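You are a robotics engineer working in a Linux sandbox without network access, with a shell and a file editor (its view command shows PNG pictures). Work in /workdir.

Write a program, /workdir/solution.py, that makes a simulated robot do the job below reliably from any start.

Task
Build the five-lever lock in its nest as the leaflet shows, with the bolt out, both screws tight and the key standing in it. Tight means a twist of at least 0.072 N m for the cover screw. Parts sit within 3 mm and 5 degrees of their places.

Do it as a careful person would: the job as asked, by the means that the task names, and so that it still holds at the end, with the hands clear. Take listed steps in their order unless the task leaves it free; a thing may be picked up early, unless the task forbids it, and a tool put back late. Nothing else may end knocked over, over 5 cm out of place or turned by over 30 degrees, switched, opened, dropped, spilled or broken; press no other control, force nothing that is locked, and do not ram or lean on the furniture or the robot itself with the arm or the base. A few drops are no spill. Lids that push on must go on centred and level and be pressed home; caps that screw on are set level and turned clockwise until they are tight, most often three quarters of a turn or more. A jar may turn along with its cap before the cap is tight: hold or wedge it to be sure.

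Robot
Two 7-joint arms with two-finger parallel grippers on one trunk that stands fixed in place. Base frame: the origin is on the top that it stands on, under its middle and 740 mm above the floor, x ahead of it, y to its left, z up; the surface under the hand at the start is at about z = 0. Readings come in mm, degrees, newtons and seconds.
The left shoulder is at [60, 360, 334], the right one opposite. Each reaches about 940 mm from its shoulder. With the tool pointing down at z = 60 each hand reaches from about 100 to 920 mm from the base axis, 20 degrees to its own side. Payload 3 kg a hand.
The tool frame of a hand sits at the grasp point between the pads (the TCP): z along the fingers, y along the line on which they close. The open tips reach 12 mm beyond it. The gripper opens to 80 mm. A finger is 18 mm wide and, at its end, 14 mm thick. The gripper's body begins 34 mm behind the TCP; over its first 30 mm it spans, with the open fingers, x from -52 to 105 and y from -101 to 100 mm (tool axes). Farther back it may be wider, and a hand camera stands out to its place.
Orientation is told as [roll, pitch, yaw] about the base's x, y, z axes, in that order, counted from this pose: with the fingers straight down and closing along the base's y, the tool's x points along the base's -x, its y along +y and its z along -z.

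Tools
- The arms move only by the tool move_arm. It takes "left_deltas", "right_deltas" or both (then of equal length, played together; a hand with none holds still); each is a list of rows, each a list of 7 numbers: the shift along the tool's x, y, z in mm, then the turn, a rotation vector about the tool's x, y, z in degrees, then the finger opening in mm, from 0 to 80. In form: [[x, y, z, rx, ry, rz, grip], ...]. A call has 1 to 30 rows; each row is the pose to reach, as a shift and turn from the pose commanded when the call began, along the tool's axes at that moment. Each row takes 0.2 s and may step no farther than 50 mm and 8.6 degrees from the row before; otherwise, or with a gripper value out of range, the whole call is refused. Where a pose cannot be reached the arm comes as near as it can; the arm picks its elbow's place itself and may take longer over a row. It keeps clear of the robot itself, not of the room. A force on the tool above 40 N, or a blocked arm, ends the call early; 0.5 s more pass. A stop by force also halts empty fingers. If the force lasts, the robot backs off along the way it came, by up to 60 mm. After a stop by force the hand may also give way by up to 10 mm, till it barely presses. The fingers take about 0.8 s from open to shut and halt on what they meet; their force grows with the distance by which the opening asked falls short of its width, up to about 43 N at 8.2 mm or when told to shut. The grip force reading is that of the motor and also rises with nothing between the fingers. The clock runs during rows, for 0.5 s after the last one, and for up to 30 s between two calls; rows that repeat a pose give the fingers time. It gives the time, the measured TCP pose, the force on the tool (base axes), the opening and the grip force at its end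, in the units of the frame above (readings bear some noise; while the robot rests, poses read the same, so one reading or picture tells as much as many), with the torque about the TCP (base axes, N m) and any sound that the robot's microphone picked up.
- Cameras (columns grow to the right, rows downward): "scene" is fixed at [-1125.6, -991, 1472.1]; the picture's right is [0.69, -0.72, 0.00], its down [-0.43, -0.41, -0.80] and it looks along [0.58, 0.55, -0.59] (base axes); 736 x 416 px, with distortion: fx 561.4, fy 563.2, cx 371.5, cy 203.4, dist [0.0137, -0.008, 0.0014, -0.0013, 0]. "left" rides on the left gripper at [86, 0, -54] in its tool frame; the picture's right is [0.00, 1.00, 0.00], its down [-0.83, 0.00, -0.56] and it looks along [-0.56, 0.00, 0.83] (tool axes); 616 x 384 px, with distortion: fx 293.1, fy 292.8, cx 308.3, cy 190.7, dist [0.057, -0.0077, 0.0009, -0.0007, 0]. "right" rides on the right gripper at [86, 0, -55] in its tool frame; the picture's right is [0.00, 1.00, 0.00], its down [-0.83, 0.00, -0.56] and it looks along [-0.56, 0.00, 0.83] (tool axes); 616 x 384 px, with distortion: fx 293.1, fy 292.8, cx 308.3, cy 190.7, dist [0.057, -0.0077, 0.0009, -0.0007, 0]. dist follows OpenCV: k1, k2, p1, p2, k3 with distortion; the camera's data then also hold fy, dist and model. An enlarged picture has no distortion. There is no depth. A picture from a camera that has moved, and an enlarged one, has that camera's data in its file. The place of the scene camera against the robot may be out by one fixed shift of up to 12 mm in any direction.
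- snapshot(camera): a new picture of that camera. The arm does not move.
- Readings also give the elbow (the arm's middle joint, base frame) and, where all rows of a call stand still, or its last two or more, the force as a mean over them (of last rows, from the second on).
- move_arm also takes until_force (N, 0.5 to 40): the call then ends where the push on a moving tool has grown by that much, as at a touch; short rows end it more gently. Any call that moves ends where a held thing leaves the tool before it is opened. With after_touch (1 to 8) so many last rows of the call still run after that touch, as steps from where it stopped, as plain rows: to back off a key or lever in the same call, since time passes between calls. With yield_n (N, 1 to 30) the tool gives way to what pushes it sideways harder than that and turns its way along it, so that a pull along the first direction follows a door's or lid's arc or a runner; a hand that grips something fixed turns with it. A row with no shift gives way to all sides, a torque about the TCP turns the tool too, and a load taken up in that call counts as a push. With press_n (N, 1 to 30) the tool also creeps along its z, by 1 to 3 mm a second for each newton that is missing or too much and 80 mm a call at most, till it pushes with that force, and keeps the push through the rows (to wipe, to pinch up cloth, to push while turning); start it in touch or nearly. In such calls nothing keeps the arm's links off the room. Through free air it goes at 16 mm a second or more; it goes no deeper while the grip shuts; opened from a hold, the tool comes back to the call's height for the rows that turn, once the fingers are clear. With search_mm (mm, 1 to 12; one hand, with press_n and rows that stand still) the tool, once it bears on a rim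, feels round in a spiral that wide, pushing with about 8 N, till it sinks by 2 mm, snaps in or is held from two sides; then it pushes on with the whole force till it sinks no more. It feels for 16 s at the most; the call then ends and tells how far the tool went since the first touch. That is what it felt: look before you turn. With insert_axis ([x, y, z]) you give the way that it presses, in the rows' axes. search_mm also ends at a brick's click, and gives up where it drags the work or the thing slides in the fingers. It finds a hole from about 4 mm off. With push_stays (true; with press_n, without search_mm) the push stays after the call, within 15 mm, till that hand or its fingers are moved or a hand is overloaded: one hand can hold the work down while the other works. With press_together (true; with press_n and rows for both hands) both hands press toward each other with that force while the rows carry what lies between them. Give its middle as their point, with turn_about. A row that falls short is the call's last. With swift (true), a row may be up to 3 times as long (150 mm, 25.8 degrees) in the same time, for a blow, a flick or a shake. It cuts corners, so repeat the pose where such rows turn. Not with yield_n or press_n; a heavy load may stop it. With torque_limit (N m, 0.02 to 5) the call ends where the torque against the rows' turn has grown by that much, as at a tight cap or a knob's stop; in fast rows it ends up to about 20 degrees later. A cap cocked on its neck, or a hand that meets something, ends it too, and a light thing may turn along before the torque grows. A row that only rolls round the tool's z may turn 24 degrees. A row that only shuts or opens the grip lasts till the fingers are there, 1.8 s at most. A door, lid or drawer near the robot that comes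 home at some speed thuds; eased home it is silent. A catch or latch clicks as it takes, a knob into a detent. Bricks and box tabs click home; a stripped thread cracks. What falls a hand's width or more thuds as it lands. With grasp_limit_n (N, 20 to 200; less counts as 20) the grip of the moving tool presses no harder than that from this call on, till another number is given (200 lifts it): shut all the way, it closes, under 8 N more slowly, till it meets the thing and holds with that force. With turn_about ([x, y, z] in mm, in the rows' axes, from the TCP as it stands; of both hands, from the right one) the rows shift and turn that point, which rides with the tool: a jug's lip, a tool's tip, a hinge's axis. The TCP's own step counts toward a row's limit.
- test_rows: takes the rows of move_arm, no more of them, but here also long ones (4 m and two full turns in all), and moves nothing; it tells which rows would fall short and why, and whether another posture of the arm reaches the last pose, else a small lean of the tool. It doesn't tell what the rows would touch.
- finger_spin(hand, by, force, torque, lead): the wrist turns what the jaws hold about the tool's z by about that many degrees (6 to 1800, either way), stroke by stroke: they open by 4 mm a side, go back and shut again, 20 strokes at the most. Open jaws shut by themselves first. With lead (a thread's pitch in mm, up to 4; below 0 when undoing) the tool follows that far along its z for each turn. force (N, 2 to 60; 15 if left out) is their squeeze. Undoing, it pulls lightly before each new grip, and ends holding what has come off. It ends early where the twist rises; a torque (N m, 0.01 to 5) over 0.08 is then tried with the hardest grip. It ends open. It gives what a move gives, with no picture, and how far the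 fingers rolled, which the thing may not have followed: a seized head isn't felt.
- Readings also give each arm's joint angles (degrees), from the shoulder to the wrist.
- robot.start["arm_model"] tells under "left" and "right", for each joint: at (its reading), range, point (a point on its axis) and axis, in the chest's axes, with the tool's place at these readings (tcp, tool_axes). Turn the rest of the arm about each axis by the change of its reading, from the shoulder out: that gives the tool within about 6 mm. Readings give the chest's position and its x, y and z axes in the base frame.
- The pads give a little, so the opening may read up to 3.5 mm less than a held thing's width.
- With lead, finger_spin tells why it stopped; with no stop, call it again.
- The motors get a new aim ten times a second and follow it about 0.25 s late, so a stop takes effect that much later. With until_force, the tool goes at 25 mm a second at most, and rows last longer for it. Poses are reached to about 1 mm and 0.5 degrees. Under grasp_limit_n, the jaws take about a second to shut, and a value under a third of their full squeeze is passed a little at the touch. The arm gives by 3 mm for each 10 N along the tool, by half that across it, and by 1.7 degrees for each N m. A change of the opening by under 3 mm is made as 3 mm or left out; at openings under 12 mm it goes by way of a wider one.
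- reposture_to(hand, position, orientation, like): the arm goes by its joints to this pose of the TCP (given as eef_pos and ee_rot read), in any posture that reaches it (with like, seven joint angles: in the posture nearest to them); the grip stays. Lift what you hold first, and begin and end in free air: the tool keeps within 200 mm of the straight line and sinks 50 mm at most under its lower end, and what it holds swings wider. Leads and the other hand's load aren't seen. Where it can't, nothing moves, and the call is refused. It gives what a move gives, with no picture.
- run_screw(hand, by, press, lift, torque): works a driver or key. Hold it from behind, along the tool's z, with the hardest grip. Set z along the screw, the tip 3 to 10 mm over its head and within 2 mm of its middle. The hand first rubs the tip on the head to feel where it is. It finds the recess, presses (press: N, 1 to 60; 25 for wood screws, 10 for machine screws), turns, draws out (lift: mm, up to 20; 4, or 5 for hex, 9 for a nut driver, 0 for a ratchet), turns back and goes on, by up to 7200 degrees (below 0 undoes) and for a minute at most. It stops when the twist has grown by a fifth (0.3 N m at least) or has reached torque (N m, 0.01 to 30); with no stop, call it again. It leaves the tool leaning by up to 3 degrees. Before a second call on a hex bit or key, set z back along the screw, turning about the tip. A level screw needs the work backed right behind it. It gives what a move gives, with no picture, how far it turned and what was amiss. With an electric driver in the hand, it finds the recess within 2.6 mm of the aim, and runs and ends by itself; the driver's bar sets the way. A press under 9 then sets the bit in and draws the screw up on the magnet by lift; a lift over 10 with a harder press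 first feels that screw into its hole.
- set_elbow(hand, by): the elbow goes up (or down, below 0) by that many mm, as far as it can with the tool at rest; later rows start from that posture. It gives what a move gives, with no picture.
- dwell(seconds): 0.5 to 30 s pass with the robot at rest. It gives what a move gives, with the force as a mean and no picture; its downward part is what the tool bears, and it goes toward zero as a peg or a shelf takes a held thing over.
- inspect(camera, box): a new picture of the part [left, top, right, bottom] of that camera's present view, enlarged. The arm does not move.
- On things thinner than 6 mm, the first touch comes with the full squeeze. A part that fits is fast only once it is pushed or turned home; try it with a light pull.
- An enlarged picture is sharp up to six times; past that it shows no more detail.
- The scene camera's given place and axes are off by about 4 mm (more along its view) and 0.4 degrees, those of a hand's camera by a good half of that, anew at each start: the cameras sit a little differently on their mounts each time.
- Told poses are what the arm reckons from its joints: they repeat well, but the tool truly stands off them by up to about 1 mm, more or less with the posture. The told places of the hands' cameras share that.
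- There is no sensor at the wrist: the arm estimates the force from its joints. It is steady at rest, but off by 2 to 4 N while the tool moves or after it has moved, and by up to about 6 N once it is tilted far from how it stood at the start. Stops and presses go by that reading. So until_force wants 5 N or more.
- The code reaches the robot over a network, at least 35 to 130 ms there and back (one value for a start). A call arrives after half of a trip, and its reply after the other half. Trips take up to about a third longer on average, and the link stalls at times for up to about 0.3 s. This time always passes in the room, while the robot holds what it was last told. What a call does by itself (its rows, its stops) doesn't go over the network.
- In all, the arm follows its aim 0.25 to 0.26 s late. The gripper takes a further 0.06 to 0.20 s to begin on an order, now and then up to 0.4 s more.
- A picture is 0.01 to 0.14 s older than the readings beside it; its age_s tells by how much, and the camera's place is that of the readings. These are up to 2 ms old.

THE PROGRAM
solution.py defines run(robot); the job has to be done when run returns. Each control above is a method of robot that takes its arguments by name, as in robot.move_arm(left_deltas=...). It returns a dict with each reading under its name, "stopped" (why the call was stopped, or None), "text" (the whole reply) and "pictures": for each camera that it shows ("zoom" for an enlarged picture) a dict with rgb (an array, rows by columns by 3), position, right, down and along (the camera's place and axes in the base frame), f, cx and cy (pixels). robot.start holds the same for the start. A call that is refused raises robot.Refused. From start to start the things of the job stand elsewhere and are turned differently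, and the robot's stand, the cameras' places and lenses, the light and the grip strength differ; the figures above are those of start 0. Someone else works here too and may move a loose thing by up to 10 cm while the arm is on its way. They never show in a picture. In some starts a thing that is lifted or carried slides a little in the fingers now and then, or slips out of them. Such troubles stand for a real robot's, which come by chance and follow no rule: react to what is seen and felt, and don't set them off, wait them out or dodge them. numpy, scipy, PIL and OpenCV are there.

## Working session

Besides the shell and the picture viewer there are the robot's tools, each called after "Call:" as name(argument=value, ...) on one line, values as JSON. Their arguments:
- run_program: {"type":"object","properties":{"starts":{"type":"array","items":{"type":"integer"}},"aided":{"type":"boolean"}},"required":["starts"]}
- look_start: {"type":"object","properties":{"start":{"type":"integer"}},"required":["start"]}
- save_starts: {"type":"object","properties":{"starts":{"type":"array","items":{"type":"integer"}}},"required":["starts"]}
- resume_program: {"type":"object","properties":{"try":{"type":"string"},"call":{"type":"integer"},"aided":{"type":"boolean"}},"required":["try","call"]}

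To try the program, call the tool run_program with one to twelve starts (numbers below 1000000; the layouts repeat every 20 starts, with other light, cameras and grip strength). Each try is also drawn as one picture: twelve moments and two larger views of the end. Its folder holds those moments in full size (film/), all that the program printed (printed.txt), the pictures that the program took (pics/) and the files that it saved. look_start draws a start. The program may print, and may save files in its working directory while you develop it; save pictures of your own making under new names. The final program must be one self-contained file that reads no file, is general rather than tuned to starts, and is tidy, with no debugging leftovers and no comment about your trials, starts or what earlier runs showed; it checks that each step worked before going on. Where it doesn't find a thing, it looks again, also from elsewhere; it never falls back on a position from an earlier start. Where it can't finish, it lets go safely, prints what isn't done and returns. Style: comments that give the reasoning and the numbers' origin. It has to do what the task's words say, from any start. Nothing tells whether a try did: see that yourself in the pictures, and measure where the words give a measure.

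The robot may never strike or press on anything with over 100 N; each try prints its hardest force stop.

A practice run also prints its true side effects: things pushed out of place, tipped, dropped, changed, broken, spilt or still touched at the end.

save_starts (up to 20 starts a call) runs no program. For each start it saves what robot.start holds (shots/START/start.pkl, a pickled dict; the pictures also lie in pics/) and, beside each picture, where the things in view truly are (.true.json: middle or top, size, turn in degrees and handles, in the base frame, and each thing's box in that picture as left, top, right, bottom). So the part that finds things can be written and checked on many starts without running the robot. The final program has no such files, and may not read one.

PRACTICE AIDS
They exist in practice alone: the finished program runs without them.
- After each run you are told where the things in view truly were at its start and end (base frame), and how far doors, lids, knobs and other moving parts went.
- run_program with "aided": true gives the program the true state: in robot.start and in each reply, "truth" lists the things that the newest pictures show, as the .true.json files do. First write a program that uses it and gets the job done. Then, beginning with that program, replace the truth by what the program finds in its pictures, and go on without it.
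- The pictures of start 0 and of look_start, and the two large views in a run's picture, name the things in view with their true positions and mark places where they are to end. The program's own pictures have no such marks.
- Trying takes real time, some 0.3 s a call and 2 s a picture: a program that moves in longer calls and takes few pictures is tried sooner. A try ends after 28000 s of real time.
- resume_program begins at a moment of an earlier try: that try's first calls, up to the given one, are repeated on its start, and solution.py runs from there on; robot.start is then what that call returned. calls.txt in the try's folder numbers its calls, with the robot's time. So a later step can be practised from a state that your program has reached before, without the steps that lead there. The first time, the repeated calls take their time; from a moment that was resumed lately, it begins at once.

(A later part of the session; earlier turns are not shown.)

```bash
cd /workdir && cat src/30_vision.py
```

```text
# ----------------------------------------------------------------------------------------------
# Seeing: fit an edge model to pictures
# ----------------------------------------------------------------------------------------------

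def told_camera(picture):
    axes = np.array([picture['right'], picture['down'], picture['along']], float).T
    return frame(picture['position'], Rotation.from_matrix(axes).as_matrix())


class View:
    """An undistorted picture, the pose of its camera (eye), and the hand that took it."""

    def __init__(self, picture, eye, hand, tool):
        self.rgb = picture['rgb']
        self.image = cv2.GaussianBlur(self.rgb.astype(np.float32), (0, 0), 0.6)
        self.eye, self.hand, self.tool = eye, hand, tool
        self.screens = [(jaws_shape(hand.gap), tool)]  # (shape, pose) of what blocks the sight
        self.gap = hand.gap  #DEV
        self.focal, self.centre = picture['f'], np.array([picture['cx'], picture['cy']], float)
        self.size = np.array(self.rgb.shape[1::-1])

    def project(self, points):
        Q = apply(inv(self.eye), points)
        return self.centre + self.focal * Q[..., :2] / np.maximum(Q[..., 2:], 1)

    def inside(self, pixels, margin=3):
        return (pixels > margin).all(-1) & (pixels < self.size - 1 - margin).all(-1)

    def colours(self, pixels):
        pixels = pixels.astype(np.float32)
        return cv2.remap(self.image, pixels[..., 0], pixels[..., 1], cv2.INTER_LINEAR, borderMode=cv2.BORDER_REPLICATE)

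    def scale(self, points):
        """Pixels per mm at these points."""
        return self.focal / np.linalg.norm(points - self.eye[:3, 3], axis=-1)

    def screened(self, points, screens=()):
        hidden = np.zeros(len(points), bool)
        for shape, T in [*self.screens, *screens]:
            back = inv(T)
            P, eye = apply(back, points), apply(back, self.eye[:3, 3])
            middle, radius = shape.ball
            ray = (P - eye) / np.linalg.norm(P - eye, axis=1)[:, None]
            near = np.linalg.norm(np.cross(ray, middle - eye), axis=1) < radius
            if near.any():
                hidden[near] |= shape.hides(P[near], eye, -0.05)
        return hidden

    def unexplained(self, screens=(), margin=0.0):
        """A mask of the picture without the screens and so many mm round them."""
        mask = np.ones(self.size[::-1], np.uint8)
        for shape, T in [*self.screens, *screens]:
            width = int(np.clip(margin * self.scale(T[:3, 3]), 2, 12))
            for solid in shape.solids:
                if not solid.plain and apply(inv(self.eye) @ T, solid.corners)[:, 2].min() > 20:
                    hull = cv2.convexHull(self.project(apply(T, solid.corners)).astype(np.int32))
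                    cv2.fillPoly(mask, [hull], 0)
                    cv2.polylines(mask, [hull], True, 0, 2 * width)
            for pixel in self.project(apply(T, shape.points)).astype(int).tolist():
                cv2.circle(mask, pixel, width, 0, -1)
        return mask

    def visible(self, shape, T, screens=()):
        """Indices of the edge points that should show."""
        k = shape.showing(apply(inv(T), self.eye[:3, 3]))
        k = k[self.inside(self.project(apply(T, shape.points[k])))]
        return k[~self.screened(apply(T, shape.points[k]), screens)]

    def tangents(self, shape, T, k):
        pixels = self.project(apply(T, shape.points[k]))
        step = self.project(apply(T, shape.points[k] + 0.1 * shape.along[k])) - pixels
        return pixels, step / np.linalg.norm(step, axis=1)[:, None]

    def edges(self, shape, T, k, reach):
        """The best picture edge within reach mm across each point: its pixel, normal and a weight of 0 to 1."""
        pixels, tangent = self.tangents(shape, T, k)
        normal = np.c_[-tangent[:, 1], tangent[:, 0]]
        scale = np.median(self.scale(apply(T, shape.points[k])))
        r = max(reach * scale, 1.5)
        s = np.arange(-int(r + 5), int(r + 5) + 1)
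        across = pixels[:, None] + s[None, :, None] * normal[:, None]
        spread = 0.3 * min(shape.step * scale, 10)
        profile = np.mean([self.colours(across + a * spread * tangent[:, None]) for a in (-1, -0.5, 0, 0.5, 1)], 0)
        slope = np.linalg.norm(gaussian_filter1d(profile, 0.9, axis=1, order=1), axis=2)
        peak = (slope > np.roll(slope, 1, 1)) & (slope >= np.roll(slope, -1, 1)) & (np.abs(s) <= r)
        # Near edges count for more, and strong ones only a little more, so that highlights don't win.
        j = (peak * np.minimum(slope, 3 + 0.25 * slope) * np.exp(-(s / r) ** 2)).argmax(1)
        i = np.arange(len(k))
        a, b, c = slope[i, j - 1], slope[i, j], slope[i, (j + 1) % len(s)]
        offset = s[j] + np.clip(0.5 * (a - c) / np.minimum(a - 2 * b + c, -1e-6), -0.5, 0.5)
        grain = max(0.5, 1.5 * np.percentile(slope, 30))
        weight = peak[i, j] * np.clip((b - grain) / (2 * grain), 0, 1)
        return pixels + offset[:, None] * normal, normal, weight

    def agreement(self, shape, T, screens=()):
        """The share of the expected edges that are there, with the right direction."""
        k = self.visible(shape, T, screens)
        if len(k) < 5:
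            return 0.0
        pixels, tangent = self.tangents(shape, T, k)
        found, normal, weight = self.edges(shape, T, k, 0.35)
        across, along = (np.linalg.norm(self.colours((found + step)[None]) - self.colours((found - step)[None]), axis=2)[0]
                         for step in (normal, tangent))
        # A pose that is mostly out of sight must not pass on a few edges.
        expected = max(len(k), 0.4 * len(shape.showing(apply(inv(T), self.eye[:3, 3]))))
        return (weight * (across > 1.5 * along)).sum() / expected


class Fit:
    """A pose found in pictures; its quality is the share of the expected edges that were there."""

    def __init__(self, pose, views, shape, screens=()):
        self.pose, self.views = pose, views
        self.quality = np.mean([view.agreement(shape, pose, screens) for view in views])
        self.shape = shape  #DEV


def best(fits):
    return max(fits, key=lambda fit: fit.quality, default=None)


def refine(views, shape, guess, spread, reaches=(2.0, 1.2, 0.8, 0.5, 0.35, 0.3), screens=(), about=None):
    """Move the guess till the shape's edges lie on those of the pictures.

    spread tells how far it is likely to be off (mm and degrees), along and about the axes of the
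    frame `about`; by default those of the base, at the shape's origin.
    """
    about = frame(guess[:3, 3]) if about is None else about
    rest = inv(about) @ guess
    prior = np.diag(1 / np.square(np.asarray(spread, float)))
    x = np.zeros(6)
    for reach in reaches:
        T = about @ from_six(x) @ rest
        nudged = [about @ from_six(x + 0.01 * e) @ rest for e in np.eye(6)]
        H, g = prior.copy(), -prior @ x
        for view in views:
            k = view.visible(shape, T, screens)
            if len(k) < 5:
                continue
            found, normal, weight = view.edges(shape, T, k, reach)
            scale = view.scale(apply(T, shape.points[k]))
            misses = [((view.project(apply(U, shape.points[k])) - found) * normal).sum(1) / scale for U in [T] + nudged]
            J = (np.array(misses[1:]) - misses[0]).T / 0.01
            # Neighbouring points share their errors, so each counts as good to 0.3 mm only.
            weight = weight / (1 + (misses[0] / (0.5 * reach)) ** 2) ** 2 / 0.3 ** 2
            H += J.T @ (weight[:, None] * J)
            g -= J.T @ (weight * misses[0])
        x += np.linalg.solve(H, g)
    return Fit(about @ from_six(x) @ rest, views, shape, screens)


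def scan(view, shape, guesses, reach, cell, keep=4, mask=None, plane=np.eye(4)):
    """Slide each guessed pose up to reach mm along the plane's x and y; return the best (score, pose).

    The picture is redrawn on a few planes at the heights of the shape's edges, where sliding the
    thing just shifts its edges.  The score compares edge directions only, so it depends on neither
    light nor colour.
    """
    eye = apply(inv(plane), view.eye[:3, 3])
    centre = apply(inv(plane) @ guesses[0], shape.ball[0])
    spacing = 1.5 * cell * abs(eye[2] - centre[2]) / reach  # keeps the parallax under a cell
    templates = []
    for T in guesses:
        k = shape.showing(apply(inv(T), view.eye[:3, 3]), 160)
        U = inv(plane) @ T
        ray, along = apply(U, shape.points[k]) - eye, shape.along[k] @ U[:3, :3].T
        layer = np.round((eye[2] + ray[:, 2] - centre[2]) / spacing).astype(int)
        ray /= ray[:, 2:]
        spot = eye + ray * (centre[2] + layer * spacing - eye[2])[:, None]
        along = along - ray * along[:, 2:]
        doubled = np.exp(2j * np.arctan2(along[:, 1], along[:, 0]))
        direction = np.round(np.angle(doubled) / np.pi * 6).astype(int) % 12
        crosswise = (doubled * doubled.sum().conj()).real < 0
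        templates.append(np.c_[crosswise, layer, direction, np.round((spot - centre)[:, :2] / cell).astype(int)])
    r, pad = math.ceil(reach / cell), int(np.abs(np.concatenate(templates)[:, 3:]).max())
    zoom = min(1.0, 1.3 / (cell * view.scale(apply(plane, centre))))
    image, mask = (cv2.resize(a, None, fx=zoom, fy=zoom, interpolation=cv2.INTER_AREA)
                   for a in (view.image, np.float32(view.unexplained() if mask is None else mask)))
    corners = np.array([(-1, -1), (1, -1), (1, 1), (-1, 1)], np.float32) * (r + pad)

    @functools.lru_cache(maxsize=None)
    def field(layer):
        pixels = view.project(apply(plane, centre + np.c_[corners * cell, [layer * spacing] * 4]))
        warp = cv2.getPerspectiveTransform(corners + (r + pad), ((pixels + 0.5) * zoom - 0.5).astype(np.float32))
        flat, seen = (cv2.warpPerspective(a, warp, (2 * (r + pad) + 1,) * 2, flags=cv2.INTER_LINEAR | cv2.WARP_INVERSE_MAP)
                      for a in (image, mask))
        gx, gy = cv2.Sobel(flat, -1, 1, 0, scale=1 / 8), cv2.Sobel(flat, -1, 0, 1, scale=1 / 8)
        xx, yy, xy = (cv2.transform(a * b, np.ones((1, 3))) for a, b in ((gx, gx), (gy, gy), (gx, gy)))
        norm = xx + yy + 12 + 4 * np.median((xx + yy)[::4, ::4])
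        return [cv2.GaussianBlur(cv2.erode(seen, None) * a / norm, (0, 0), 0.8) for a in (yy - xx, -2 * xy)]

    @functools.lru_cache(maxsize=None)
    def response(layer, direction):
        a = direction * np.pi / 6
        return cv2.addWeighted(field(layer)[0], 100 * np.cos(a), field(layer)[1], 100 * np.sin(a), 0, dtype=cv2.CV_16S)

    peaks = []
    for T, template in zip(guesses, templates):
        sums = np.zeros((2, 2 * r + 1, 2 * r + 1), np.int16)
        for group, layer, direction, u, v in (template + (0, 0, 0, pad, pad)).tolist():
            sums[group] += response(layer, direction)[v:v + 2 * r + 1, u:u + 2 * r + 1]
        # Lengthwise and crosswise edges both have to be there, or any long line would score well.
        score = cv2.multiply(np.maximum(sums[0], 0), sums[1], dtype=cv2.CV_32F)
        full = 100 ** 2 * (np.bincount(template[:, 0], minlength=2) + 2).prod()
        for _ in range(min(keep, math.ceil(reach / shape.ball[1]))):
            _, top, _, (u, v) = cv2.minMaxLoc(score)
            peaks.append((math.sqrt(max(top, 0) / full), plane @ shift((u - r) * cell, (v - r) * cell) @ inv(plane) @ T))
            cv2.circle(score, (u, v), int(shape.ball[1] / cell), 0, -1)
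    return distinct(peaks, shape, 4 * cell, keep)


def distinct(peaks, shape, within, keep):
    """The best of these (score, pose), without those whose points all lie near a better one's."""
    probes, kept, seen = shape.points[::len(shape.points) // 12], [], []
    for score, T in sorted(peaks, key=lambda peak: -peak[0]):
        P = apply(T, probes)
        if len(kept) < keep and all(np.linalg.norm(P - Q, axis=1).max() > within for Q in seen):
            kept.append((score, T))
            seen.append(P)
    return kept


def spun(shape, T, cell, sweep=180):
    """The pose T, turned about the vertical in steps that move no point by more than 2.5 cells."""
    middle, radius = shape.ball
    n = math.ceil(math.radians(sweep) * radius / (2.5 * cell))
    about = frame(apply(T, middle))
    return [about @ turn(rz=a) @ inv(about) @ T for a in np.linspace(-sweep, sweep, 2 * n + 1)[sweep == 180:]]


def spots(view, screens, z=4.0, keep=8):
    """Places at height z where something small and unexplained shows: (strength, place), best first."""
    mask = view.unexplained(screens, 3.0)
    gx, gy = (cv2.Sobel(view.image.mean(2), -1, *order, scale=1 / 8) for order in ((1, 0), (0, 1)))
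    weight = mask / (gx * gx + gy * gy + 25)
    px = view.focal / (view.eye[2, 3] - z)
    xx, yy, xy = (cv2.GaussianBlur(a * weight, (0, 0), 4 * px) for a in (gx * gx, gy * gy, gx * gy))
    strength = (xx + yy) / 2 - np.hypot((xx - yy) / 2, xy)  # great only where edges run in all directions
    found = []
    for _ in range(keep):
        _, top, _, pixel = cv2.minMaxLoc(strength)
        ray = view.eye[:3, :3] @ np.r_[(pixel - view.centre) / view.focal, 1]
        found.append((top, view.eye[:3, 3] + ray * (z - view.eye[2, 3]) / ray[2]))
        cv2.circle(strength, pixel, int(18 * px), 0, -1)
    return found
```

```bash
cd /workdir && cat src/40_room.py src/50_hand.py
```

```text
# ----------------------------------------------------------------------------------------------
# The things on the bench, how the parts are held, and how much room there is
# ----------------------------------------------------------------------------------------------

class Thing:
    """cell is the grid (mm) on which it is searched for; rests are the ways it can lie, the usual one first."""

    def __init__(self, name, shape, cell=3.0, rests=(np.eye(4),), pose=None):
        self.name, self.shape, self.cell, self.rests, self.pose = name, shape, cell, rests, pose

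    def middle(self):
        return apply(self.pose, self.shape.ball[0])

    def matches(self, view, T):
        return True


# The pads close along the axis on the point; they reach so far below it, and the part's faces so
# far above it.
Hold = collections.namedtuple('Hold', 'point axis width below above')
X, Y, Z = np.eye(3)


class Part(Thing):
    """A thing to build in.  place is given in the case's frame; it is lined up entry mm above that."""
    pitches = (20, 10, 30, 0, 40, -10, 50, -20, -30)  # best first: the camera sees more from higher up
    squeeze = 200  # N, the hardest grip
    sink = -0.9  # how far the fingertips may reach below its underside
    let_go = 0.0  # how far above its place it is released

    def __init__(self, name, shape, cell, rests, holds, place, entry):
        super().__init__(name, shape, cell, rests)
        self.holds, self.place, self.entry = holds, place, entry
        self.sure = False  # whether its pose is good enough to plan a grasp

    def goals(self, case):
        return [case @ self.place]

    def nearest_goal(self, goal, T):
        """Of the goals that are as good as this one, the one nearest to the pose T."""
        return goal

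    def resting(self, case):
        """Where it comes to lie once it is let go in its place."""
        return case @ self.place

    def tidied(self, T):
        """Of the poses that look alike, the one that the holds are meant for."""
        return T

    def is_home(self, case):
        """Well within the task's 3 mm and 5 degrees; a part that hangs on a rim is 2 mm or more too high."""
        off = to_six(inv(case @ self.place) @ self.pose)
        return np.hypot(*off[:2]) < 1.6 and abs(off[2]) < 1.3 and np.hypot(*off[3:5]) < 3 and abs(off[5]) < 3.5


class Lever(Part):
    sink = 0.6  # its edges are only 2 mm high
    let_go = 2.5
    # Colour of each dot against the brass round it: logarithms of the ratios in red, green and blue.
    DOTS = {'red': (-0.14, -1.01, -0.39), 'green': (-1.28, -0.25, -0.14), 'white': (-0.02, 0.16, 0.82),
            'blue': (-1.27, -0.65, 0.76), 'black': (-1.26, -1.08, -0.37)}

    def __init__(self, colour, level):
        holds = [Hold((-47, 0, 1), Y, 24, 1.6, 1), Hold((-21, 0, 1), Y, 24, 1.6, 1), Hold((-23, 0, 1), X, 62, 1.6, 1)]
        # The pack starts on the bolt's 2.9 mm tail and grows by 2.3 mm a lever; the pivot ends at z = 30.
        z = FLOOR + 3 + 2.3 * level
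        super().__init__(colour + ' lever', LEVERS[colour], 1.3, [np.eye(4), shift(z=2) @ turn(rx=180)], holds,
                         shift(*PIVOT, z) @ turn(rz=1.5), 32 - z)
        self.colour = colour

    def matches(self, view, T):
        if lean(T) > 90:
            return True
        dot = [(x, y, 2) for r in (1.5, 3, 4.5) for x, y in arc(*DOT, r, n=12)]
        brass = [(x, y, 2) for x in np.linspace(-52, -26, 12) for y in (-9, 9)]
        dot, brass = (np.median(view.colours(view.project(apply(T, P))[None])[0], 0) + 5 for P in (dot, brass))
        off = np.log(dot / brass) - np.array(list(self.DOTS.values()))
        off -= 0.6 * off.mean(1, keepdims=True)  # brass shines, so its brightness tells less than its hue
        return list(self.DOTS)[np.linalg.norm(off, axis=1).argmin()] == self.colour


class Curtain(Part):
    def tidied(self, T):
        return T @ shift(z=18.5) @ turn(ry=180) if lean(T) > 100 else T  # both ends are alike


class Screw(Part):
    """It is taken by the head with the tool leaning one way, and stands upright once the tool leans the other."""
    pitches = (50, 45, 40, -30, -25, 0)
    squeeze = 20
    let_go = 0.1

    def __init__(self, name, boss):
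        holds = [Hold((0, 0, 1.5), turn(rz=a)[:3, 1], 9.2, 3.6, 1.5) for a in (0, 90, 45, 135)]
        # Lying, it rests on its head's rim and its tip.  Its place here is only the start of the
        # thread: the tip 4 mm into the hole.
        super().__init__(name, SCREW, 0.7, [shift(z=4.5) @ turn(ry=77), shift(z=4.2) @ turn(ry=180)], holds,
                         shift(*boss, RIM + 8), 6.5)
        self.hole = shift(*boss, RIM)

    def goals(self, case):
        return [case @ self.place @ turn(rz=a) for a in range(0, 360, 30)]

    def nearest_goal(self, goal, T):
        return goal @ turn(rz=heading(inv(goal) @ T))

    def resting(self, case):
        return raised(case @ self.hole, 5)  # on the first turn of the thread

    def tidied(self, T):
        return T @ turn(rz=math.degrees(math.atan2(-T[2, 1], -T[2, 0]))) if 20 < lean(T) < 160 else T

    def is_home(self, case):
        x, y, z = (inv(case @ self.hole) @ self.pose)[:3, 3]
        return np.hypot(x, y) < 1.8 and -1.5 < z < 8 and lean(self.pose) < 10


def lock_parts():
    """The loose parts in the leaflet's order, steps 2 to 11."""
    bolt = Part('bolt', BOLT, 2.0, [np.eye(4), shift(z=13) @ turn(rx=90), shift(z=13) @ turn(rx=-90)],
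                # By the heavy head; the tips stay 6.5 mm up, clear of the tail and of the nest's brackets.
                [Hold((-39.35, 0, 12), X, 35.3, 5.5, 6), Hold((-53.5, 0, 12), Y, 26, 5.5, 6)],
                shift(-14.9, 12, FLOOR), 23.5)  # thrown out: the pivot stands in the slot's inner end
    levers = [Lever(colour, level) for level, colour in enumerate(LEVERS)]
    toppled = [shift(z=7.5) @ turn(ry=90) @ turn(rz=a) for a in (-15, 195, 90, -90)]
    curtain = Curtain('curtain', CURTAIN, 1.0, [np.eye(4), *toppled],
                      [Hold((0, 0, 12.5), X, 15, 6, 6), Hold((0, -1.95, 12.5), Y, 18.9, 6, 6)], shift(*KEYHOLE, FLOOR), 5)
    cover = Part('cover', COVER, 2.5, [np.eye(4)],  # by the escutcheon
                 [Hold((1, -23, 9), X, 16.8, 5.4, 5.3), Hold((1, -23, 9), Y, 24.9, 5.4, 5.3)], shift(z=BOSS_TOP), 5)
    screws = [Screw('screw %d' % (i + 1), boss) for i, boss in enumerate(BOSSES)]
    key = Part('key', KEY, 1.2, [np.eye(4), shift(z=3) @ turn(ry=90), shift(z=3) @ turn(ry=-90)],
               [Hold((0, 0, 66), X, 4, 10, 10), Hold((0, 0, 63), Y, 26, 6, 6)], shift(*KEYHOLE, FLOOR), 36)
    key.pitches = (0, 10, 20, -10, 30, 40, -20, 50, -30)
    return bolt, levers, curtain, cover, screws, key


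def skin(*ranges, step):
    """Points on the faces of a box."""
    P = np.stack(np.meshgrid(*(np.linspace(a, b, 1 + math.ceil((b - a) / step)) for a, b in ranges)), -1).reshape(-1, 3)
    return P[((P == P.min(0)) | (P == P.max(0))).any(1)]


def padded(points, room):
    return np.c_[points, np.full(len(points), room)]


def pad_skin():
    """A fingertip, with y counted from its gripping face."""
    pad = skin((-8.8, 8.8), (0, 14.5), (-5.7, 12), step=2.2)
    pad[:, 2] = np.minimum(pad[:, 2], np.interp(np.abs(pad[:, 0]), (0, 6.9, 8.8), (12, 11.3, 8.4)))
    return pad


PAD = pad_skin()


@functools.lru_cache(maxsize=None)
def hand_skin(opening):
    """Points on the hand in the tool's frame, each with the room that it should keep."""
    shank = skin((-9.5, 9.5), (8, 15), (-36, -5.7), step=4)
    shank[:, 1] += (-5.7 - shank[:, 2]) / 30 * (14 + 11 * (shank[:, 1] - 8) / 7)
    finger = np.r_[padded(PAD, 0), padded(shank, 1.5)] + (0, opening / 2, 0, 0)
    camera = skin((24, 109), (-25, 25), (-90, -49), step=8)
    camera[:, 2] = np.minimum(camera[:, 2], np.interp(camera[:, 0], (95, 109), (-49, -68)))
    body = np.r_[skin((-24, 24), (-102, 102), (-100, -34), step=8), skin((-52.5, -30), (-16, 16), (-80, -45), step=8), camera]
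    wrist = [(x, y, z) for z in range(-260, -100, 15) for x, y in arc(0, 0, 50 if z > -150 else 62)]
    return np.r_[finger, finger * (1, -1, 1, 1), padded(body, 3), padded(wrist, 8)]


def moved(T, points):
    """Apply a pose to padded points."""
    return np.c_[apply(T, points[:, :3]), points[:, 3]]


def grasp(part, hold, sign, pitch):
    """The tool's pose for this hold, leaning by pitch about the line on which the jaws close."""
    y = part.pose[:3, :3] @ hold.axis * sign
    x = np.cross(y, Z) / np.linalg.norm(np.cross(y, Z))
    axes = np.c_[x, y, np.cross(x, y)]
    point = apply(part.pose, hold.point)
    below = min(hold.below, ((point - apply(part.pose, part.shape.points)) @ axes[:, 2]).max() + part.sink)
    tool = tool_pose((0, 0, 0), pitch=pitch)
    face = apply(tool, PAD[PAD[:, 1] == 0])
    lowest = face[:, 2].min()
    middle = face[face[:, 2] < lowest + below + hold.above, 0].mean()  # of the pads' share that bears
    return frame(point, axes) @ shift(-middle, 0, -below - lowest) @ tool


class Room:
    def __init__(self, things):
        self.things = things

    def screens(self, *without):
        return [(thing.shape, thing.pose) for thing in self.things if thing.pose is not None and thing not in without]

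    def clearance(self, points, *without):
        """The least room (mm, up to 30) between padded points and the bench or anything on it."""
        least = min(30.0, (points[:, 2] - points[:, 3]).min())
        for shape, T in self.screens(*without):
            middle, radius = shape.ball
            near = points[np.linalg.norm(points[:, :3] - apply(T, middle), axis=1) - points[:, 3] < radius + least]
            if len(near):
                least = min(least, (shape.distance(apply(inv(T), near[:, :3])) - near[:, 3]).min())
        return least


# ----------------------------------------------------------------------------------------------
# One hand: moving, gripping and looking
# ----------------------------------------------------------------------------------------------

class Trouble(Exception):
    """A step did not work."""


class Hand:
    def __init__(self, robot, side):
        self.robot, self.side = robot, side
        self.sign = 1 if side == 'left' else -1
        self.shoulder = np.add(robot.start['chest position'], robot.start['arm_model'][side]['point'][1])
        self.read(robot.start)
        self.aim = self.pose  # the commanded pose, which rows count from
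        self.opening = 80.0
        self.part = self.held = None  # what it holds, and that part's pose in the tool's frame
        picture = robot.start['pictures'][side]
        self.mount = self.told_mount = inv(self.pose) @ told_camera(picture)
        self.focal, self.centre = picture['f'], np.array([picture['cx'], picture['cy']])
        self.picture_size = np.array(picture['rgb'].shape[1::-1])

    def read(self, reply):
        self.reply = reply
        _clock[0] = reply['time_s']  #DEV
        self.pose = tool_pose(reply[self.side + '_eef_pos'], *reply[self.side + '_ee_rot'])
        self.gap = reply[self.side + '_finger_gap']
        self.joints = reply[self.side + '_joint angles']

    def robot_time(self): return _clock[0]  #DEV

    # -- where it can go

    def polar(self, T):
        """Bearing and distance from the shoulder, height, the wrist's roll (about joint 7), pitch and roll."""
        dx, dy = T[:2, 3] - self.shoulder[:2]
        bearing = math.degrees(math.atan2(dy, dx))
        yaw, pitch, roll = Rotation.from_matrix((T @ DOWN)[:3, :3]).as_euler('ZYX', degrees=True)
        return np.array([bearing, math.hypot(dx, dy), T[2, 3], (self.sign * (yaw - bearing) + 225) % 360 - 225, pitch, roll])

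    def from_polar(self, v):
        bearing, distance, z, twist, pitch, roll = v
        x, y = self.shoulder[:2] + distance * turn(rz=bearing)[:2, 0]
        return tool_pose((x, y, z), roll, pitch, bearing + self.sign * twist)

    def wrist(self, T):
        """The wrist's middle: 207 mm behind the TCP, and 88 mm aside toward the shoulder."""
        behind = apply(T, (0, 0, -207))
        aside = (self.shoulder - behind) * (1, 1, 0)
        aside -= T[:3, 2] * (aside @ T[:3, 2])
        return behind + 88 * aside / np.linalg.norm(aside)

    def strain(self, T):
        """0 where the arm is at ease, and growing toward its limits.

        The elbow's range keeps the wrist 205 to 719 mm from the shoulder; joint 7 ends at -209 and 119 degrees.
        """
        span, twist = np.linalg.norm(self.wrist(T) - self.shoulder), self.polar(T)[3]
        if not (200 < span < 715 and -212 < twist < 122):
            return math.inf
        return max(0, 260 - span, span - 655) / 15 + max(0, abs(twist + 45) - 125) / 12

    def body(self, T, opening, loaded=True):
        """Padded points on the hand, its wrist and its load, with the tool at T."""
        points = [moved(T, hand_skin(round(opening))), padded([self.wrist(T)], 58)]
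        if self.part and loaded:
            points.append(padded(apply(T @ self.held, self.part.shape.points[::3]), 0))
        return np.concatenate(points)

    def arc_way(self, A, B, height, pace):
        """Poses from above A to above B, at least so high, round the shoulder and within the wrist's range."""
        a, b = self.polar(A), self.polar(B)
        a[2], b[2] = max(a[2], height), max(b[2], height)
        length = math.hypot(math.radians(b[0] - a[0]) * max(a[1], b[1]), *(b - a)[1:3])
        angle = math.hypot(b[0] - a[0] + self.sign * (b[3] - a[3]), *(b - a)[4:])
        n = max(1, math.ceil(length / pace), math.ceil(angle / (pace / 5)))
        return [self.from_polar(a + (b - a) * i / n) for i in range(n + 1)]

    def can_follow(self, poses):
        """Ask the controller whether the arm gets through these poses."""
        poses = [poses[round(i)] for i in np.linspace(0, len(poses) - 1, min(30, len(poses)))]
        try:
            text = self.robot.test_rows(**self.rows(poses, [self.opening] * len(poses)))['text']
        except self.robot.Refused as refusal:
            log('   refused', refusal)  #DEV
            return False
        if 'every row is in reach' not in text: log('   test', self.side, text[:230].replace('\n', ' '))  #DEV
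        return 'every row is in reach' in text

    # -- moving

    def rows(self, poses, openings):
        back = inv(self.aim)
        return {self.side + '_deltas': [[*map(float, to_six(back @ T)), float(g)] for T, g in zip(poses, openings)]}

    def play(self, poses, openings=None, **options):
        """Run rows through these poses, 20 a call so that no call turns the tool by 180 degrees.

        Returns whether the last pose was reached.
        """
        openings = np.clip(np.broadcast_to(self.opening if openings is None else openings, len(poses)), 0, 80)
        for i in range(0, len(poses), 20):
            self.read(self.robot.move_arm(**self.rows(poses[i:i + 20], openings[i:i + 20]), **options))
            self.aim, self.opening = poses[i:i + 20][-1], openings[i:i + 20][-1]
            off, angle = apart(self.aim, self.pose)
            if self.reply['stopped'] or off > 3 or angle > 1.5: show(self, '   !')  #DEV
            if self.reply['stopped'] or off > 2.5 or angle > 1:
                self.aim = self.pose
            if self.part and self.gap < self.grip_width - 2.5:
                self.part.pose, self.part.sure = self.pose @ self.held, False
                lost, self.part = self.part, None
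                raise Trouble('the %s slipped out of the fingers' % lost.name)
            if self.reply['stopped'] or off > 8 or angle > 3:
                return False
        return True

    def move(self, target, pace=40.0, **options):
        return self.play(steps(self.aim, target, pace), **options)

    def go(self, target, pace=40.0):
        if not self.move(target, pace):
            raise Trouble('the %s arm was stopped' % self.side)

    def rise(self, dz, pace=15.0):
        self.go(raised(self.aim, dz), pace)

    def grip(self, opening, **options):
        self.play([self.aim] * 3, opening, **options)

    def settle(self, T, within=0.4):
        """Go to T and work off what the joints' friction leaves (about 0.5 mm a move)."""
        self.go(T, 10)
        for _ in range(5):
            miss = T[:3, 3] - self.pose[:3, 3]
            if np.hypot(*miss[:2]) <= within and abs(miss[2]) <= 0.6:
                break
            self.go(shift(*(0.7 * miss)) @ self.aim)

    def lower(self, z, pace=2.0):
        """Go straight down till the TCP is at z or something is touched; return how far it fell short."""
        self.move(raised(self.aim, z - self.pose[2, 3]), pace, until_force=6)
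        return self.pose[2, 3] - z

    def feel_in(self):
        """Press down lightly and feel round till what is held sinks in."""
        down = [float(v) for v in -self.aim[2, :3]]
        self.play([self.aim] * 3, press_n=8, search_mm=3, insert_axis=down)
        show(self, '   felt')  #DEV
        self.aim = self.pose

    def raise_elbow(self):
        """The controller lets the elbow drift aside, where it could meet the room."""
        if abs(self.joints[2]) > 20:
            self.read(self.robot.set_elbow(hand=self.side, by=300))

    # -- looking

    def picture(self, lo, hi):
        """An enlarged picture that holds this window of the camera's view."""
        lo, hi = np.clip(lo, 0, self.picture_size), np.clip(hi, 0, self.picture_size)
        size = self.picture_size * np.clip(((hi - lo) / self.picture_size).max(), 1 / 6, 1)
        lo = np.clip((lo + hi - size) / 2, 0, self.picture_size - size)
        picture = self.robot.inspect(camera=self.side, box=[int(v) for v in (*lo, *(lo + size))])['pictures']['zoom']
        tool = told_camera(picture) @ inv(self.told_mount)
        return View(picture, tool @ self.mount, self, tool)

    def look(self, points, margin=5.0):
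        """An enlarged picture that holds these points with so many mm round them."""
        Q = apply(inv(self.pose @ self.mount), points)
        depth = np.maximum(Q[:, 2:], 20)
        pixels, pad = self.centre + self.focal * Q[:, :2] / depth, self.focal * margin / depth
        return self.picture((pixels - pad).min(0), (pixels + pad).max(0))

    def panorama(self):
        """The whole view at twice the sharpness, put together from its quarters."""
        size = self.picture_size
        whole = {'rgb': np.zeros((*2 * size[::-1], 3), np.uint8), 'f': 2 * self.focal, 'cx': size[0], 'cy': size[1]}
        for corner in itertools.product((0, 0.48), repeat=2):
            tile = self.picture(size * corner, size * np.add(corner, 0.52))
            k = whole['f'] / tile.focal
            cv2.warpAffine(tile.rgb, np.c_[k * np.eye(2), size - k * tile.centre], tuple(2 * size), whole['rgb'],
                           cv2.INTER_LINEAR, cv2.BORDER_TRANSPARENT)
        return View(whole, tile.eye, self, tile.tool)

    def calibrate(self):
        """Find where the camera truly sits (up to 4 mm and 0.3 degrees off) from its view of the open pads."""
        views = [self.look([apply(self.pose, (2, side * 46, 3))], 21) for side in (-1, 1)]
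        pads = copy.copy(jaws_shape(self.gap))
        pads.solids = []
        for view in views:
            view.eye, view.screens = self.told_mount, []
        fits = [refine(views, pads, T, (3, 3, 3, 0.25, 0.25, 0.25), (2.5, 1.5, 1.0, 0.6, 0.4, 0.3, 0.2),
                       about=frame(self.told_mount[:3, 3]))
                for view in views for _, T in scan(view, pads, [np.eye(4)], 8, 0.3, 1, plane=self.told_mount)]
        fit = best(fits)
        log('calibrate', self.side, to_six(fit.pose), 'q %.2f' % fit.quality)  #DEV
        if fit.quality > 0.6:
            self.mount = inv(fit.pose) @ self.told_mount
        return fit.quality > 0.6
```

```bash
cd /workdir && cat src/60_find.py dev/devkit.py
```

```text
# ----------------------------------------------------------------------------------------------
# The workplace: getting about and finding things
# ----------------------------------------------------------------------------------------------

LYING = (3, 3, 0.7, 0.25, 0.25, 5)  # the arm's own error leaves the bench's height and tilt a little open
ANYHOW = (3, 3, 4, 8, 8, 5)
SEEN = 0.5  # true fits show 0.6 to 0.95 of the expected edges, false ones under 0.45


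class Workplace:
    def __init__(self, robot):
        self.hands = self.left, self.right = Hand(robot, 'left'), Hand(robot, 'right')
        self.leaflet, self.carton = Thing('leaflet', LEAFLET, 8), Thing('carton', CARTON, 4)
        self.nest, self.case = Thing('nest', NEST), Thing('case', CASE, 2.5)
        self.rack, self.block = Thing('rack', RACK), Thing('key block', BLOCK, 2.5)
        self.driver = Thing('screwdriver', DRIVER, rests=[shift(z=6) @ turn(ry=87)])
        self.bolt, self.levers, self.curtain, self.cover, self.screws, self.key = lock_parts()
        self.parts = [self.bolt, *self.levers, self.curtain, self.cover, *self.screws, self.key]
        self.tall = [self.leaflet, self.carton, Thing('mast', MAST, pose=np.eye(4))]
        self.tall += [Thing('arm', ARM_FOOT, pose=shift(*hand.shoulder[:2]) @ shift(-10)) for hand in self.hands]
        self.room = Room([*self.tall, self.nest, self.case, self.rack, self.block, self.driver, *self.parts])

    # -- getting about

    def way(self, hand, A, B, opening):
        """Poses from A up, across as low as is clear, and down to B; None if there is no way.

        A load travels low, so that it comes to no harm if it slips.
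        """
        low, wanted = (min(A[2, 3], B[2, 3]), 10) if hand.part else (70, 25)
        for room, top in ((wanted, low + 160), (3, 450)):
            for height in np.arange(low, top, 12):
                across = hand.arc_way(A, B, height, 20)
                if all(self.room.clearance(hand.body(T, opening), hand.part) >= room for T in across):
                    return hand.arc_way(A, B, height, 25 if hand.part else 40)
        return None

    def travel(self, hand, target, opening=None):
        opening = hand.opening if opening is None else opening
        across = self.way(hand, hand.aim, target, max(opening, hand.opening))
        if across is None:
            raise Trouble('there is no clear way for the %s hand' % hand.side)
        pace = 25 if hand.part else 45
        up = steps(hand.aim, across[0], pace) + [across[0]]  # a repeated row keeps the arm from cutting the corner
        poses = up + [T for A, B in zip(across, across[1:]) for T in steps(A, B, 48, 8.4)]
        poses += [across[-1]] + steps(across[-1], target, pace)
        if not hand.play(poses, [hand.opening] * len(up) + [opening] * (len(poses) - len(up))):
            raise Trouble('the %s arm was stopped on its way' % hand.side)

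    def park(self, hand):
        """The left hand waits high up, since a wall stands at its side; the right one swings outward."""
        home = tool_pose((370, 400, 480)) if hand is self.left else tool_pose((300, -680, 430), yaw=-50)
        if apart(hand.aim, home)[0] > 20:
            self.travel(hand, home, 80)
            hand.raise_elbow()

    def alone(self, hand):
        self.park(self.right if hand is self.left else self.left)

    def reaches(self, hand, targets, opening):
        """Whether the empty hand gets to the first of these poses and on through the others."""
        self.alone(hand)
        across = self.way(hand, hand.aim, targets[0], max(opening, hand.opening))
        return across is not None and hand.can_follow(across[::3] + across[-1:] + list(targets))

    def vantage(self, place, distance):
        """Bring a camera over this place, with room for a step aside; return its hand."""
        options = []
        for hand, pitch, yaw, more in itertools.product(self.hands, (25, 5), (0, 45, -45, 90, -90), (0, 90)):
            T = tool_pose((0, 0, 0), pitch=pitch, yaw=yaw)
            # The middle of what the fingers leave free lies 25 degrees from the tool's z.
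            T[:3, 3] = place - apply(T, hand.mount[:3, 3] + (distance + more) * turn(ry=-25)[:3, 2])
            cost = hand.strain(T) + (25 - pitch) / 15 + abs(yaw) / 60 + more / 40 + apart(hand.aim, T)[0] / 200
            options.append((cost, hand, T))
        for cost, hand, T in sorted(options, key=lambda option: option[0]):
            poses = [T, T @ shift(y=70)]
            if cost < math.inf and all(self.room.clearance(hand.body(P, 80)) > 15 for P in poses) and self.reaches(hand, poses, 80):
                self.travel(hand, T, 80)
                return hand
        return None

    # -- finding

    def sweep(self, thing, sights, screens, rests=None, keep=3):
        """Search whole areas (x0, x1, y0, y1) of views for a thing; return fits, the best first."""
        shape, cell, peaks = thing.shape, thing.cell, []
        for view, (x0, x1, y0, y1) in sights:
            mask = view.unexplained(screens)
            nx, ny = (math.ceil(side / min(220 * cell, 320)) for side in (x1 - x0, y1 - y0))
            dx, dy = (x1 - x0) / nx, (y1 - y0) / ny
            for i, j, rest in itertools.product(range(nx), range(ny), thing.rests[:1] if rests is None else rests):
                T = shift(*(np.array([x0 + (i + 0.5) * dx, y0 + (j + 0.5) * dy]) - apply(rest, shape.ball[0])[:2])) @ rest
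                peaks += [(*peak, view) for peak in scan(view, shape, spun(shape, T, cell), max(dx, dy) / 2 + 5, cell, keep, mask)]
        fits = []
        for score, T, view in sorted(peaks, key=lambda peak: -peak[0])[:keep]:
            fine = max(cell / 2.5, 0.8)
            T = scan(view, shape, spun(shape, T, fine, math.degrees(2.5 * cell / shape.ball[1])), 3 * cell, fine, 1)[0][1]
            fit = refine([view], shape, T, (cell, cell, 1, 0.2, 0.2, 2), np.multiply((2, 1.2, 0.8, 0.5), max(fine, 1)), screens)
            fit.merit = score + fit.quality
            if thing.matches(view, fit.pose):
                fits.append(fit)
        return sorted(fits, key=lambda fit: -fit.merit)

    def closer(self, hand, thing, guesses, reach, spread=LYING, sweep=8):
        """Take an enlarged picture and fit the thing near the guessed poses, turned by up to sweep degrees."""
        shape = thing.shape
        view = hand.look(np.concatenate([apply(T, shape.points[::5]) for T in guesses]), reach)
        cell = max(thing.cell / 2.5, 1 / view.scale(guesses[0][:3, 3]))
        peaks = scan(view, shape, [U for T in guesses for U in spun(shape, T, cell, sweep)], reach, cell, 6)
        fits = [refine([view], shape, T, spread, screens=self.room.screens(thing), about=frame(apply(T, shape.ball[0])))
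                for score, T in peaks if score > 0.7 * peaks[0][0]]
        fit = best(fit for fit in fits if thing.matches(view, fit.pose))
        keep(view, thing.name, fit, self.room.screens(thing), 'score %.2f' % peaks[0][0])  #DEV
        return fit

    def stereo(self, hand, part, first):
        """Add a view from the hand's new place to the first fit, which tells the part's height too."""
        shape, middle = part.shape, part.shape.ball[0]
        view = hand.look(apply(first.pose, shape.points), 10)
        views, screens = first.views + [view], self.room.screens(part)
        ray = apply(first.pose, middle) - first.views[0].eye[:3, 3]
        guesses = [shift(*(ray * dz / ray[2])) @ first.pose for dz in sorted(np.arange(-12, 12.1, 0.75), key=abs)]
        T = part.tidied(max(guesses, key=lambda T: view.agreement(shape, T, screens)))
        about = frame(apply(T, middle))
        fit = refine(views, shape, T, ANYHOW, screens=screens, about=about)
        # Small tilts are measured poorly, and a part lies flat more likely than not.
        up = max((rest[2, :3] for rest in part.rests), key=lambda up: up @ T[2, :3])
        flat = about @ frame(axes=Rotation.align_vectors([Z], [T[:3, :3] @ up])[0].as_matrix()) @ inv(about) @ T
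        flat = refine(views, shape, flat, (2, 2, 2, 0.25, 0.25, 4), screens=screens, about=about)
        fit = flat if flat.quality > fit.quality - 0.04 else fit
        keep(view, part.name + ' stereo', fit, screens, 'flat' if fit is flat else 'TILTED (flat %.2f)' % flat.quality)  #DEV
        if fit.quality < SEEN:
            return False
        part.pose, part.sure = part.tidied(fit.pose), True
        return True

    def screw_guesses(self, sights, part):
        """Screws mirror the bench, so from afar they show as small bright spots rather than by their outline."""
        screens = self.room.screens(part)
        found = [(strength, place) for view, (x0, x1, y0, y1) in sights for strength, place in spots(view, screens)
                 if strength > 0.12 and x0 < place[0] < x1 and y0 < place[1] < y1]
        log('  spots', ' '.join('%.2f(%d,%d)' % (s, *p[:2]) for s, p in found))  #DEV
        return [shift(*place[:2]) @ shift(*-apply(part.rests[0], SCREW.ball[0])[:2]) @ part.rests[0]
                for _, place in sorted(found, key=lambda spot: -spot[0])]

    def survey(self):
        """Look over the whole bench from high up."""
        ahead = []
        for hand in self.hands:
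            hand.go(raised(hand.aim, 420 - hand.aim[2, 3]))  # above the leaflet, wherever it stands
        for hand in self.hands:
            hand.go(tool_pose((380, 280 * hand.sign, 420), pitch=-5))
            ahead.append((hand.picture((0, 0), hand.picture_size), (380, 760, *sorted((-50 * hand.sign, 600 * hand.sign)))))
        for hand, y in zip(self.hands, (110, -220)):  # here each camera sees what the other's fingers hide
            hand.go(tool_pose((365, y, 400), pitch=34))
            if not hand.calibrate():
                hand.go(tool_pose((400, y, 400)))
                hand.calibrate()
                hand.go(tool_pose((365, y, 400), pitch=34))
        for view, _ in ahead:
            view.eye = view.tool @ view.hand.mount
        left, right = self.left.panorama(), self.right.panorama()
        sights = [(left, (20, 600, -55, 560)), (right, (20, 600, -600, -55))]
        crossed = [(right, (20, 600, -55, 250)), (left, (20, 600, -360, -55))]

        def note(thing, *choices, **options):
            for choice in choices:
                fits = self.sweep(thing, choice, self.room.screens(thing, *options.get('on', ())), options.get('rests'), options.get('keep', 3))
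                if fits: log('  survey', thing.name, to_six(fits[0].pose), 'merit %.2f q %.2f' % (fits[0].merit, fits[0].quality))  #DEV
                if fits and fits[0].merit > 0.85:
                    thing.pose, thing.sure = fits[0].pose, True
                    return fits[0].views[0].hand
            return None

        note(self.leaflet, ahead[:1], ahead[1:], sights)
        note(self.carton, ahead[1:], ahead[:1])
        hand = note(self.nest, sights, crossed)
        fit = hand and self.closer(hand, self.case, [self.nest.pose, self.nest.pose @ turn(rz=180)], 6, sweep=2)
        if not fit or fit.quality < SEEN:
            raise Trouble('the case was not found')
        self.case.pose = self.nest.pose = fit.pose
        if note(self.rack, sights, crossed):
            corners = apply(self.rack.pose, RACK.points)
            area = np.c_[corners.min(0), corners.max(0)][:2].ravel()
            for lever in self.levers:
                note(lever, [(left, area)], [(right, area)], on=[self.rack], rests=[shift(z=12)], keep=6)
        note(self.cover, sights, crossed)
        hand = note(self.block, sights, crossed)
        if hand:  # the key stands at one end of its block, 3 mm above the bench
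            fits = [self.closer(hand, self.key, [self.block.pose @ turn(rz=a) @ shift(25.5, 2, 3)], 6, (2, 2, 1, 2, 2, 3), 5) for a in (0, 180)]
            if best(fits).quality > SEEN:
                self.key.pose, self.key.sure = best(fits).pose, True
        note(self.driver, sights, ahead)
        note(self.bolt, sights, crossed, ahead)
        note(self.curtain, sights, crossed)
        for screw in self.screws:
            for T in self.screw_guesses(sights, screw)[:3]:
                hand = self.left if T[1, 3] > -55 else self.right
                fit = self.closer(hand, screw, [T], 9, sweep=180)
                if fit and fit.quality > 0.35:
                    screw.pose, screw.sure = screw.tidied(fit.pose), True
                    break
        for view in (left, right): keep_all(view, 'panorama', self.room.screens())  #DEV

    def look_round(self, part, place, reaches):
        """Search for a part that may lie anyhow, and on anything, within so many mm of this place."""
        hand = self.vantage(place, 2.3 * max(reaches))
        if hand is None:
            return False
        tall = [(thing.shape, thing.pose) for thing in self.tall if thing.pose is not None]
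        for reach in reaches:
            sights = [(hand.look([place], reach + part.shape.ball[1] / 2), np.repeat(place[:2], 2) + (-reach, reach, -reach, reach))]
            keep_all(sights[0][0], 'round ' + part.name, [])  #DEV
            rests = [raised(rest, z) for rest in part.rests for z in (3, 26)]
            guesses = [fit.pose for fit in self.sweep(part, sights, tall, rests, 8)[:3]]
            if part in self.screws:
                guesses = self.screw_guesses(sights, part)[:2] + guesses
            for T in guesses:
                if any(other.shape is part.shape and other is not part and other.pose is not None
                       and np.linalg.norm((other.middle() - apply(T, part.shape.ball[0]))[:2]) < 8 for other in self.parts):
                    continue
                fit = self.closer(hand, part, self.variants(hand, part, T), 8, ANYHOW, 180 if part in self.screws else 6)
                if fit and fit.quality > SEEN:
                    back = hand.aim
                    hand.go(back @ shift(y=70))
                    if self.stereo(hand, part, fit):
                        return True
                    hand.go(back)
        return False

    def variants(self, hand, part, T):
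        """Poses that look much like T from where the hand is: at other heights, and tilted."""
        middle = apply(T, part.shape.ball[0])
        ray = middle - (hand.pose @ hand.mount)[:3, 3]
        lowest = apply(T, part.shape.points)[:, 2].min()
        tilts = [(0, 0)] + [(a * x, a * y) for a in (12, 25) for x, y in ((1, 0), (-1, 0), (0, 1), (0, -1)) if part not in self.screws]
        return [frame(middle + ray * (z - lowest) / ray[2]) @ turn(*tilt) @ frame(-middle) @ T
                for z in (0, 11, 22, 33) for tilt in tilts]

    def locate(self, part):
        """Find a part again: near where it was (it may have been moved by 100 mm), else anywhere."""
        start = self.case.middle() if part.pose is None else part.middle()
        if part.pose is not None and self.look_round(part, np.r_[start[:2], 10], (45, 125)):
            return
        places = [np.array([x, self.case.pose[1, 3] + y, 10.0]) for x in (170, 400) for y in (-400, -150, 100, 350)]
        for place in sorted(places, key=lambda place: np.linalg.norm(place - start)):
            if self.look_round(part, place, (140,)):
                return
        part.pose = None
        raise Trouble('the %s was not found' % part.name)



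# ---- development helpers (never part of the final program)
import pickle, os, time
np.set_printoptions(precision=2, suppress=True, linewidth=200)
_n, _clock = [0], [0]
_print = print
def log(*a):
    with open('log.txt', 'a') as f: _print('%6.1f' % _clock[0], *a, file=f)
def print(*a):
    log('>>', *a)
    if not str(a[0]).endswith(' is in'): _print(*a)
def overlay(view, items, S=1):
    im = cv2.resize(view.rgb[..., ::-1], None, fx=S, fy=S, interpolation=cv2.INTER_CUBIC)
    for it in items:
        shape, T = it[:2]; col = it[2] if len(it) > 2 else (0, 255, 0)
        k = view.visible(shape, T, it[3] if len(it) > 3 else ())
        for u, v in view.project(apply(T, shape.points[k])):
            cv2.circle(im, (int(round(((u + .5) * S - .5) * 16)), int(round(((v + .5) * S - .5) * 16))), 9, col, -1, cv2.LINE_AA, 4)
    return im
def _name(name):
    _n[0] += 1
    return '%03d_%s' % (_n[0], name.replace(' ', '_'))
def _shape_names():
    return {id(v): k for k, v in [*globals().items(), *LEVERS.items()] if isinstance(v, Shape)}
def keep_all(view, name, items, screens=()):
    name = _name(name); names = _shape_names()
    cv2.imwrite(name + '.jpg', overlay(view, items), [1, 90])
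    pickle.dump(dict(pic=dict(png=cv2.imencode('.png', view.rgb)[1], f=view.focal, cx=view.centre[0], cy=view.centre[1]), eye=view.eye, tool=view.tool, gap=view.gap,
                     poses=[(names.get(id(it[0])), it[1]) for it in items], screens=[(names.get(id(s)), T) for s, T in screens]), open(name + '.pkl', 'wb'))
    return name
def keep(view, name, fit, screens, note=''):
    name = keep_all(view, name, [(fit.shape, fit.pose, (0, 255, 0), screens)] if fit else [], screens)
    log('  ', name, *(['q %.2f' % fit.quality, to_six(fit.pose)] if fit else ['NONE']), note)
def keep_image(name, im): cv2.imwrite(_name(name) + '.png', np.clip(im, 0, 255).astype(np.uint8))
def extra(r):
    return [l[:160] for l in r['text'].split('\n') if not l.startswith(('left_', 'right_', 'chest', 'time_s', 'left joints', 'right joints'))]
def show(h, tag):
    log(tag, h.side, h.pose[:3, 3].round(1), 'miss', h.pose[:3, 3] - h.aim[:3, 3], 'F', h.reply[h.side + '_wrist_force'], 'gap', h.gap, h.reply[h.side + '_grasp_force'], 'q', np.round(h.joints).astype(int), extra(h.reply))
def checkpoint(job, name):
    log('cpu %.0f' % time.process_time())
```

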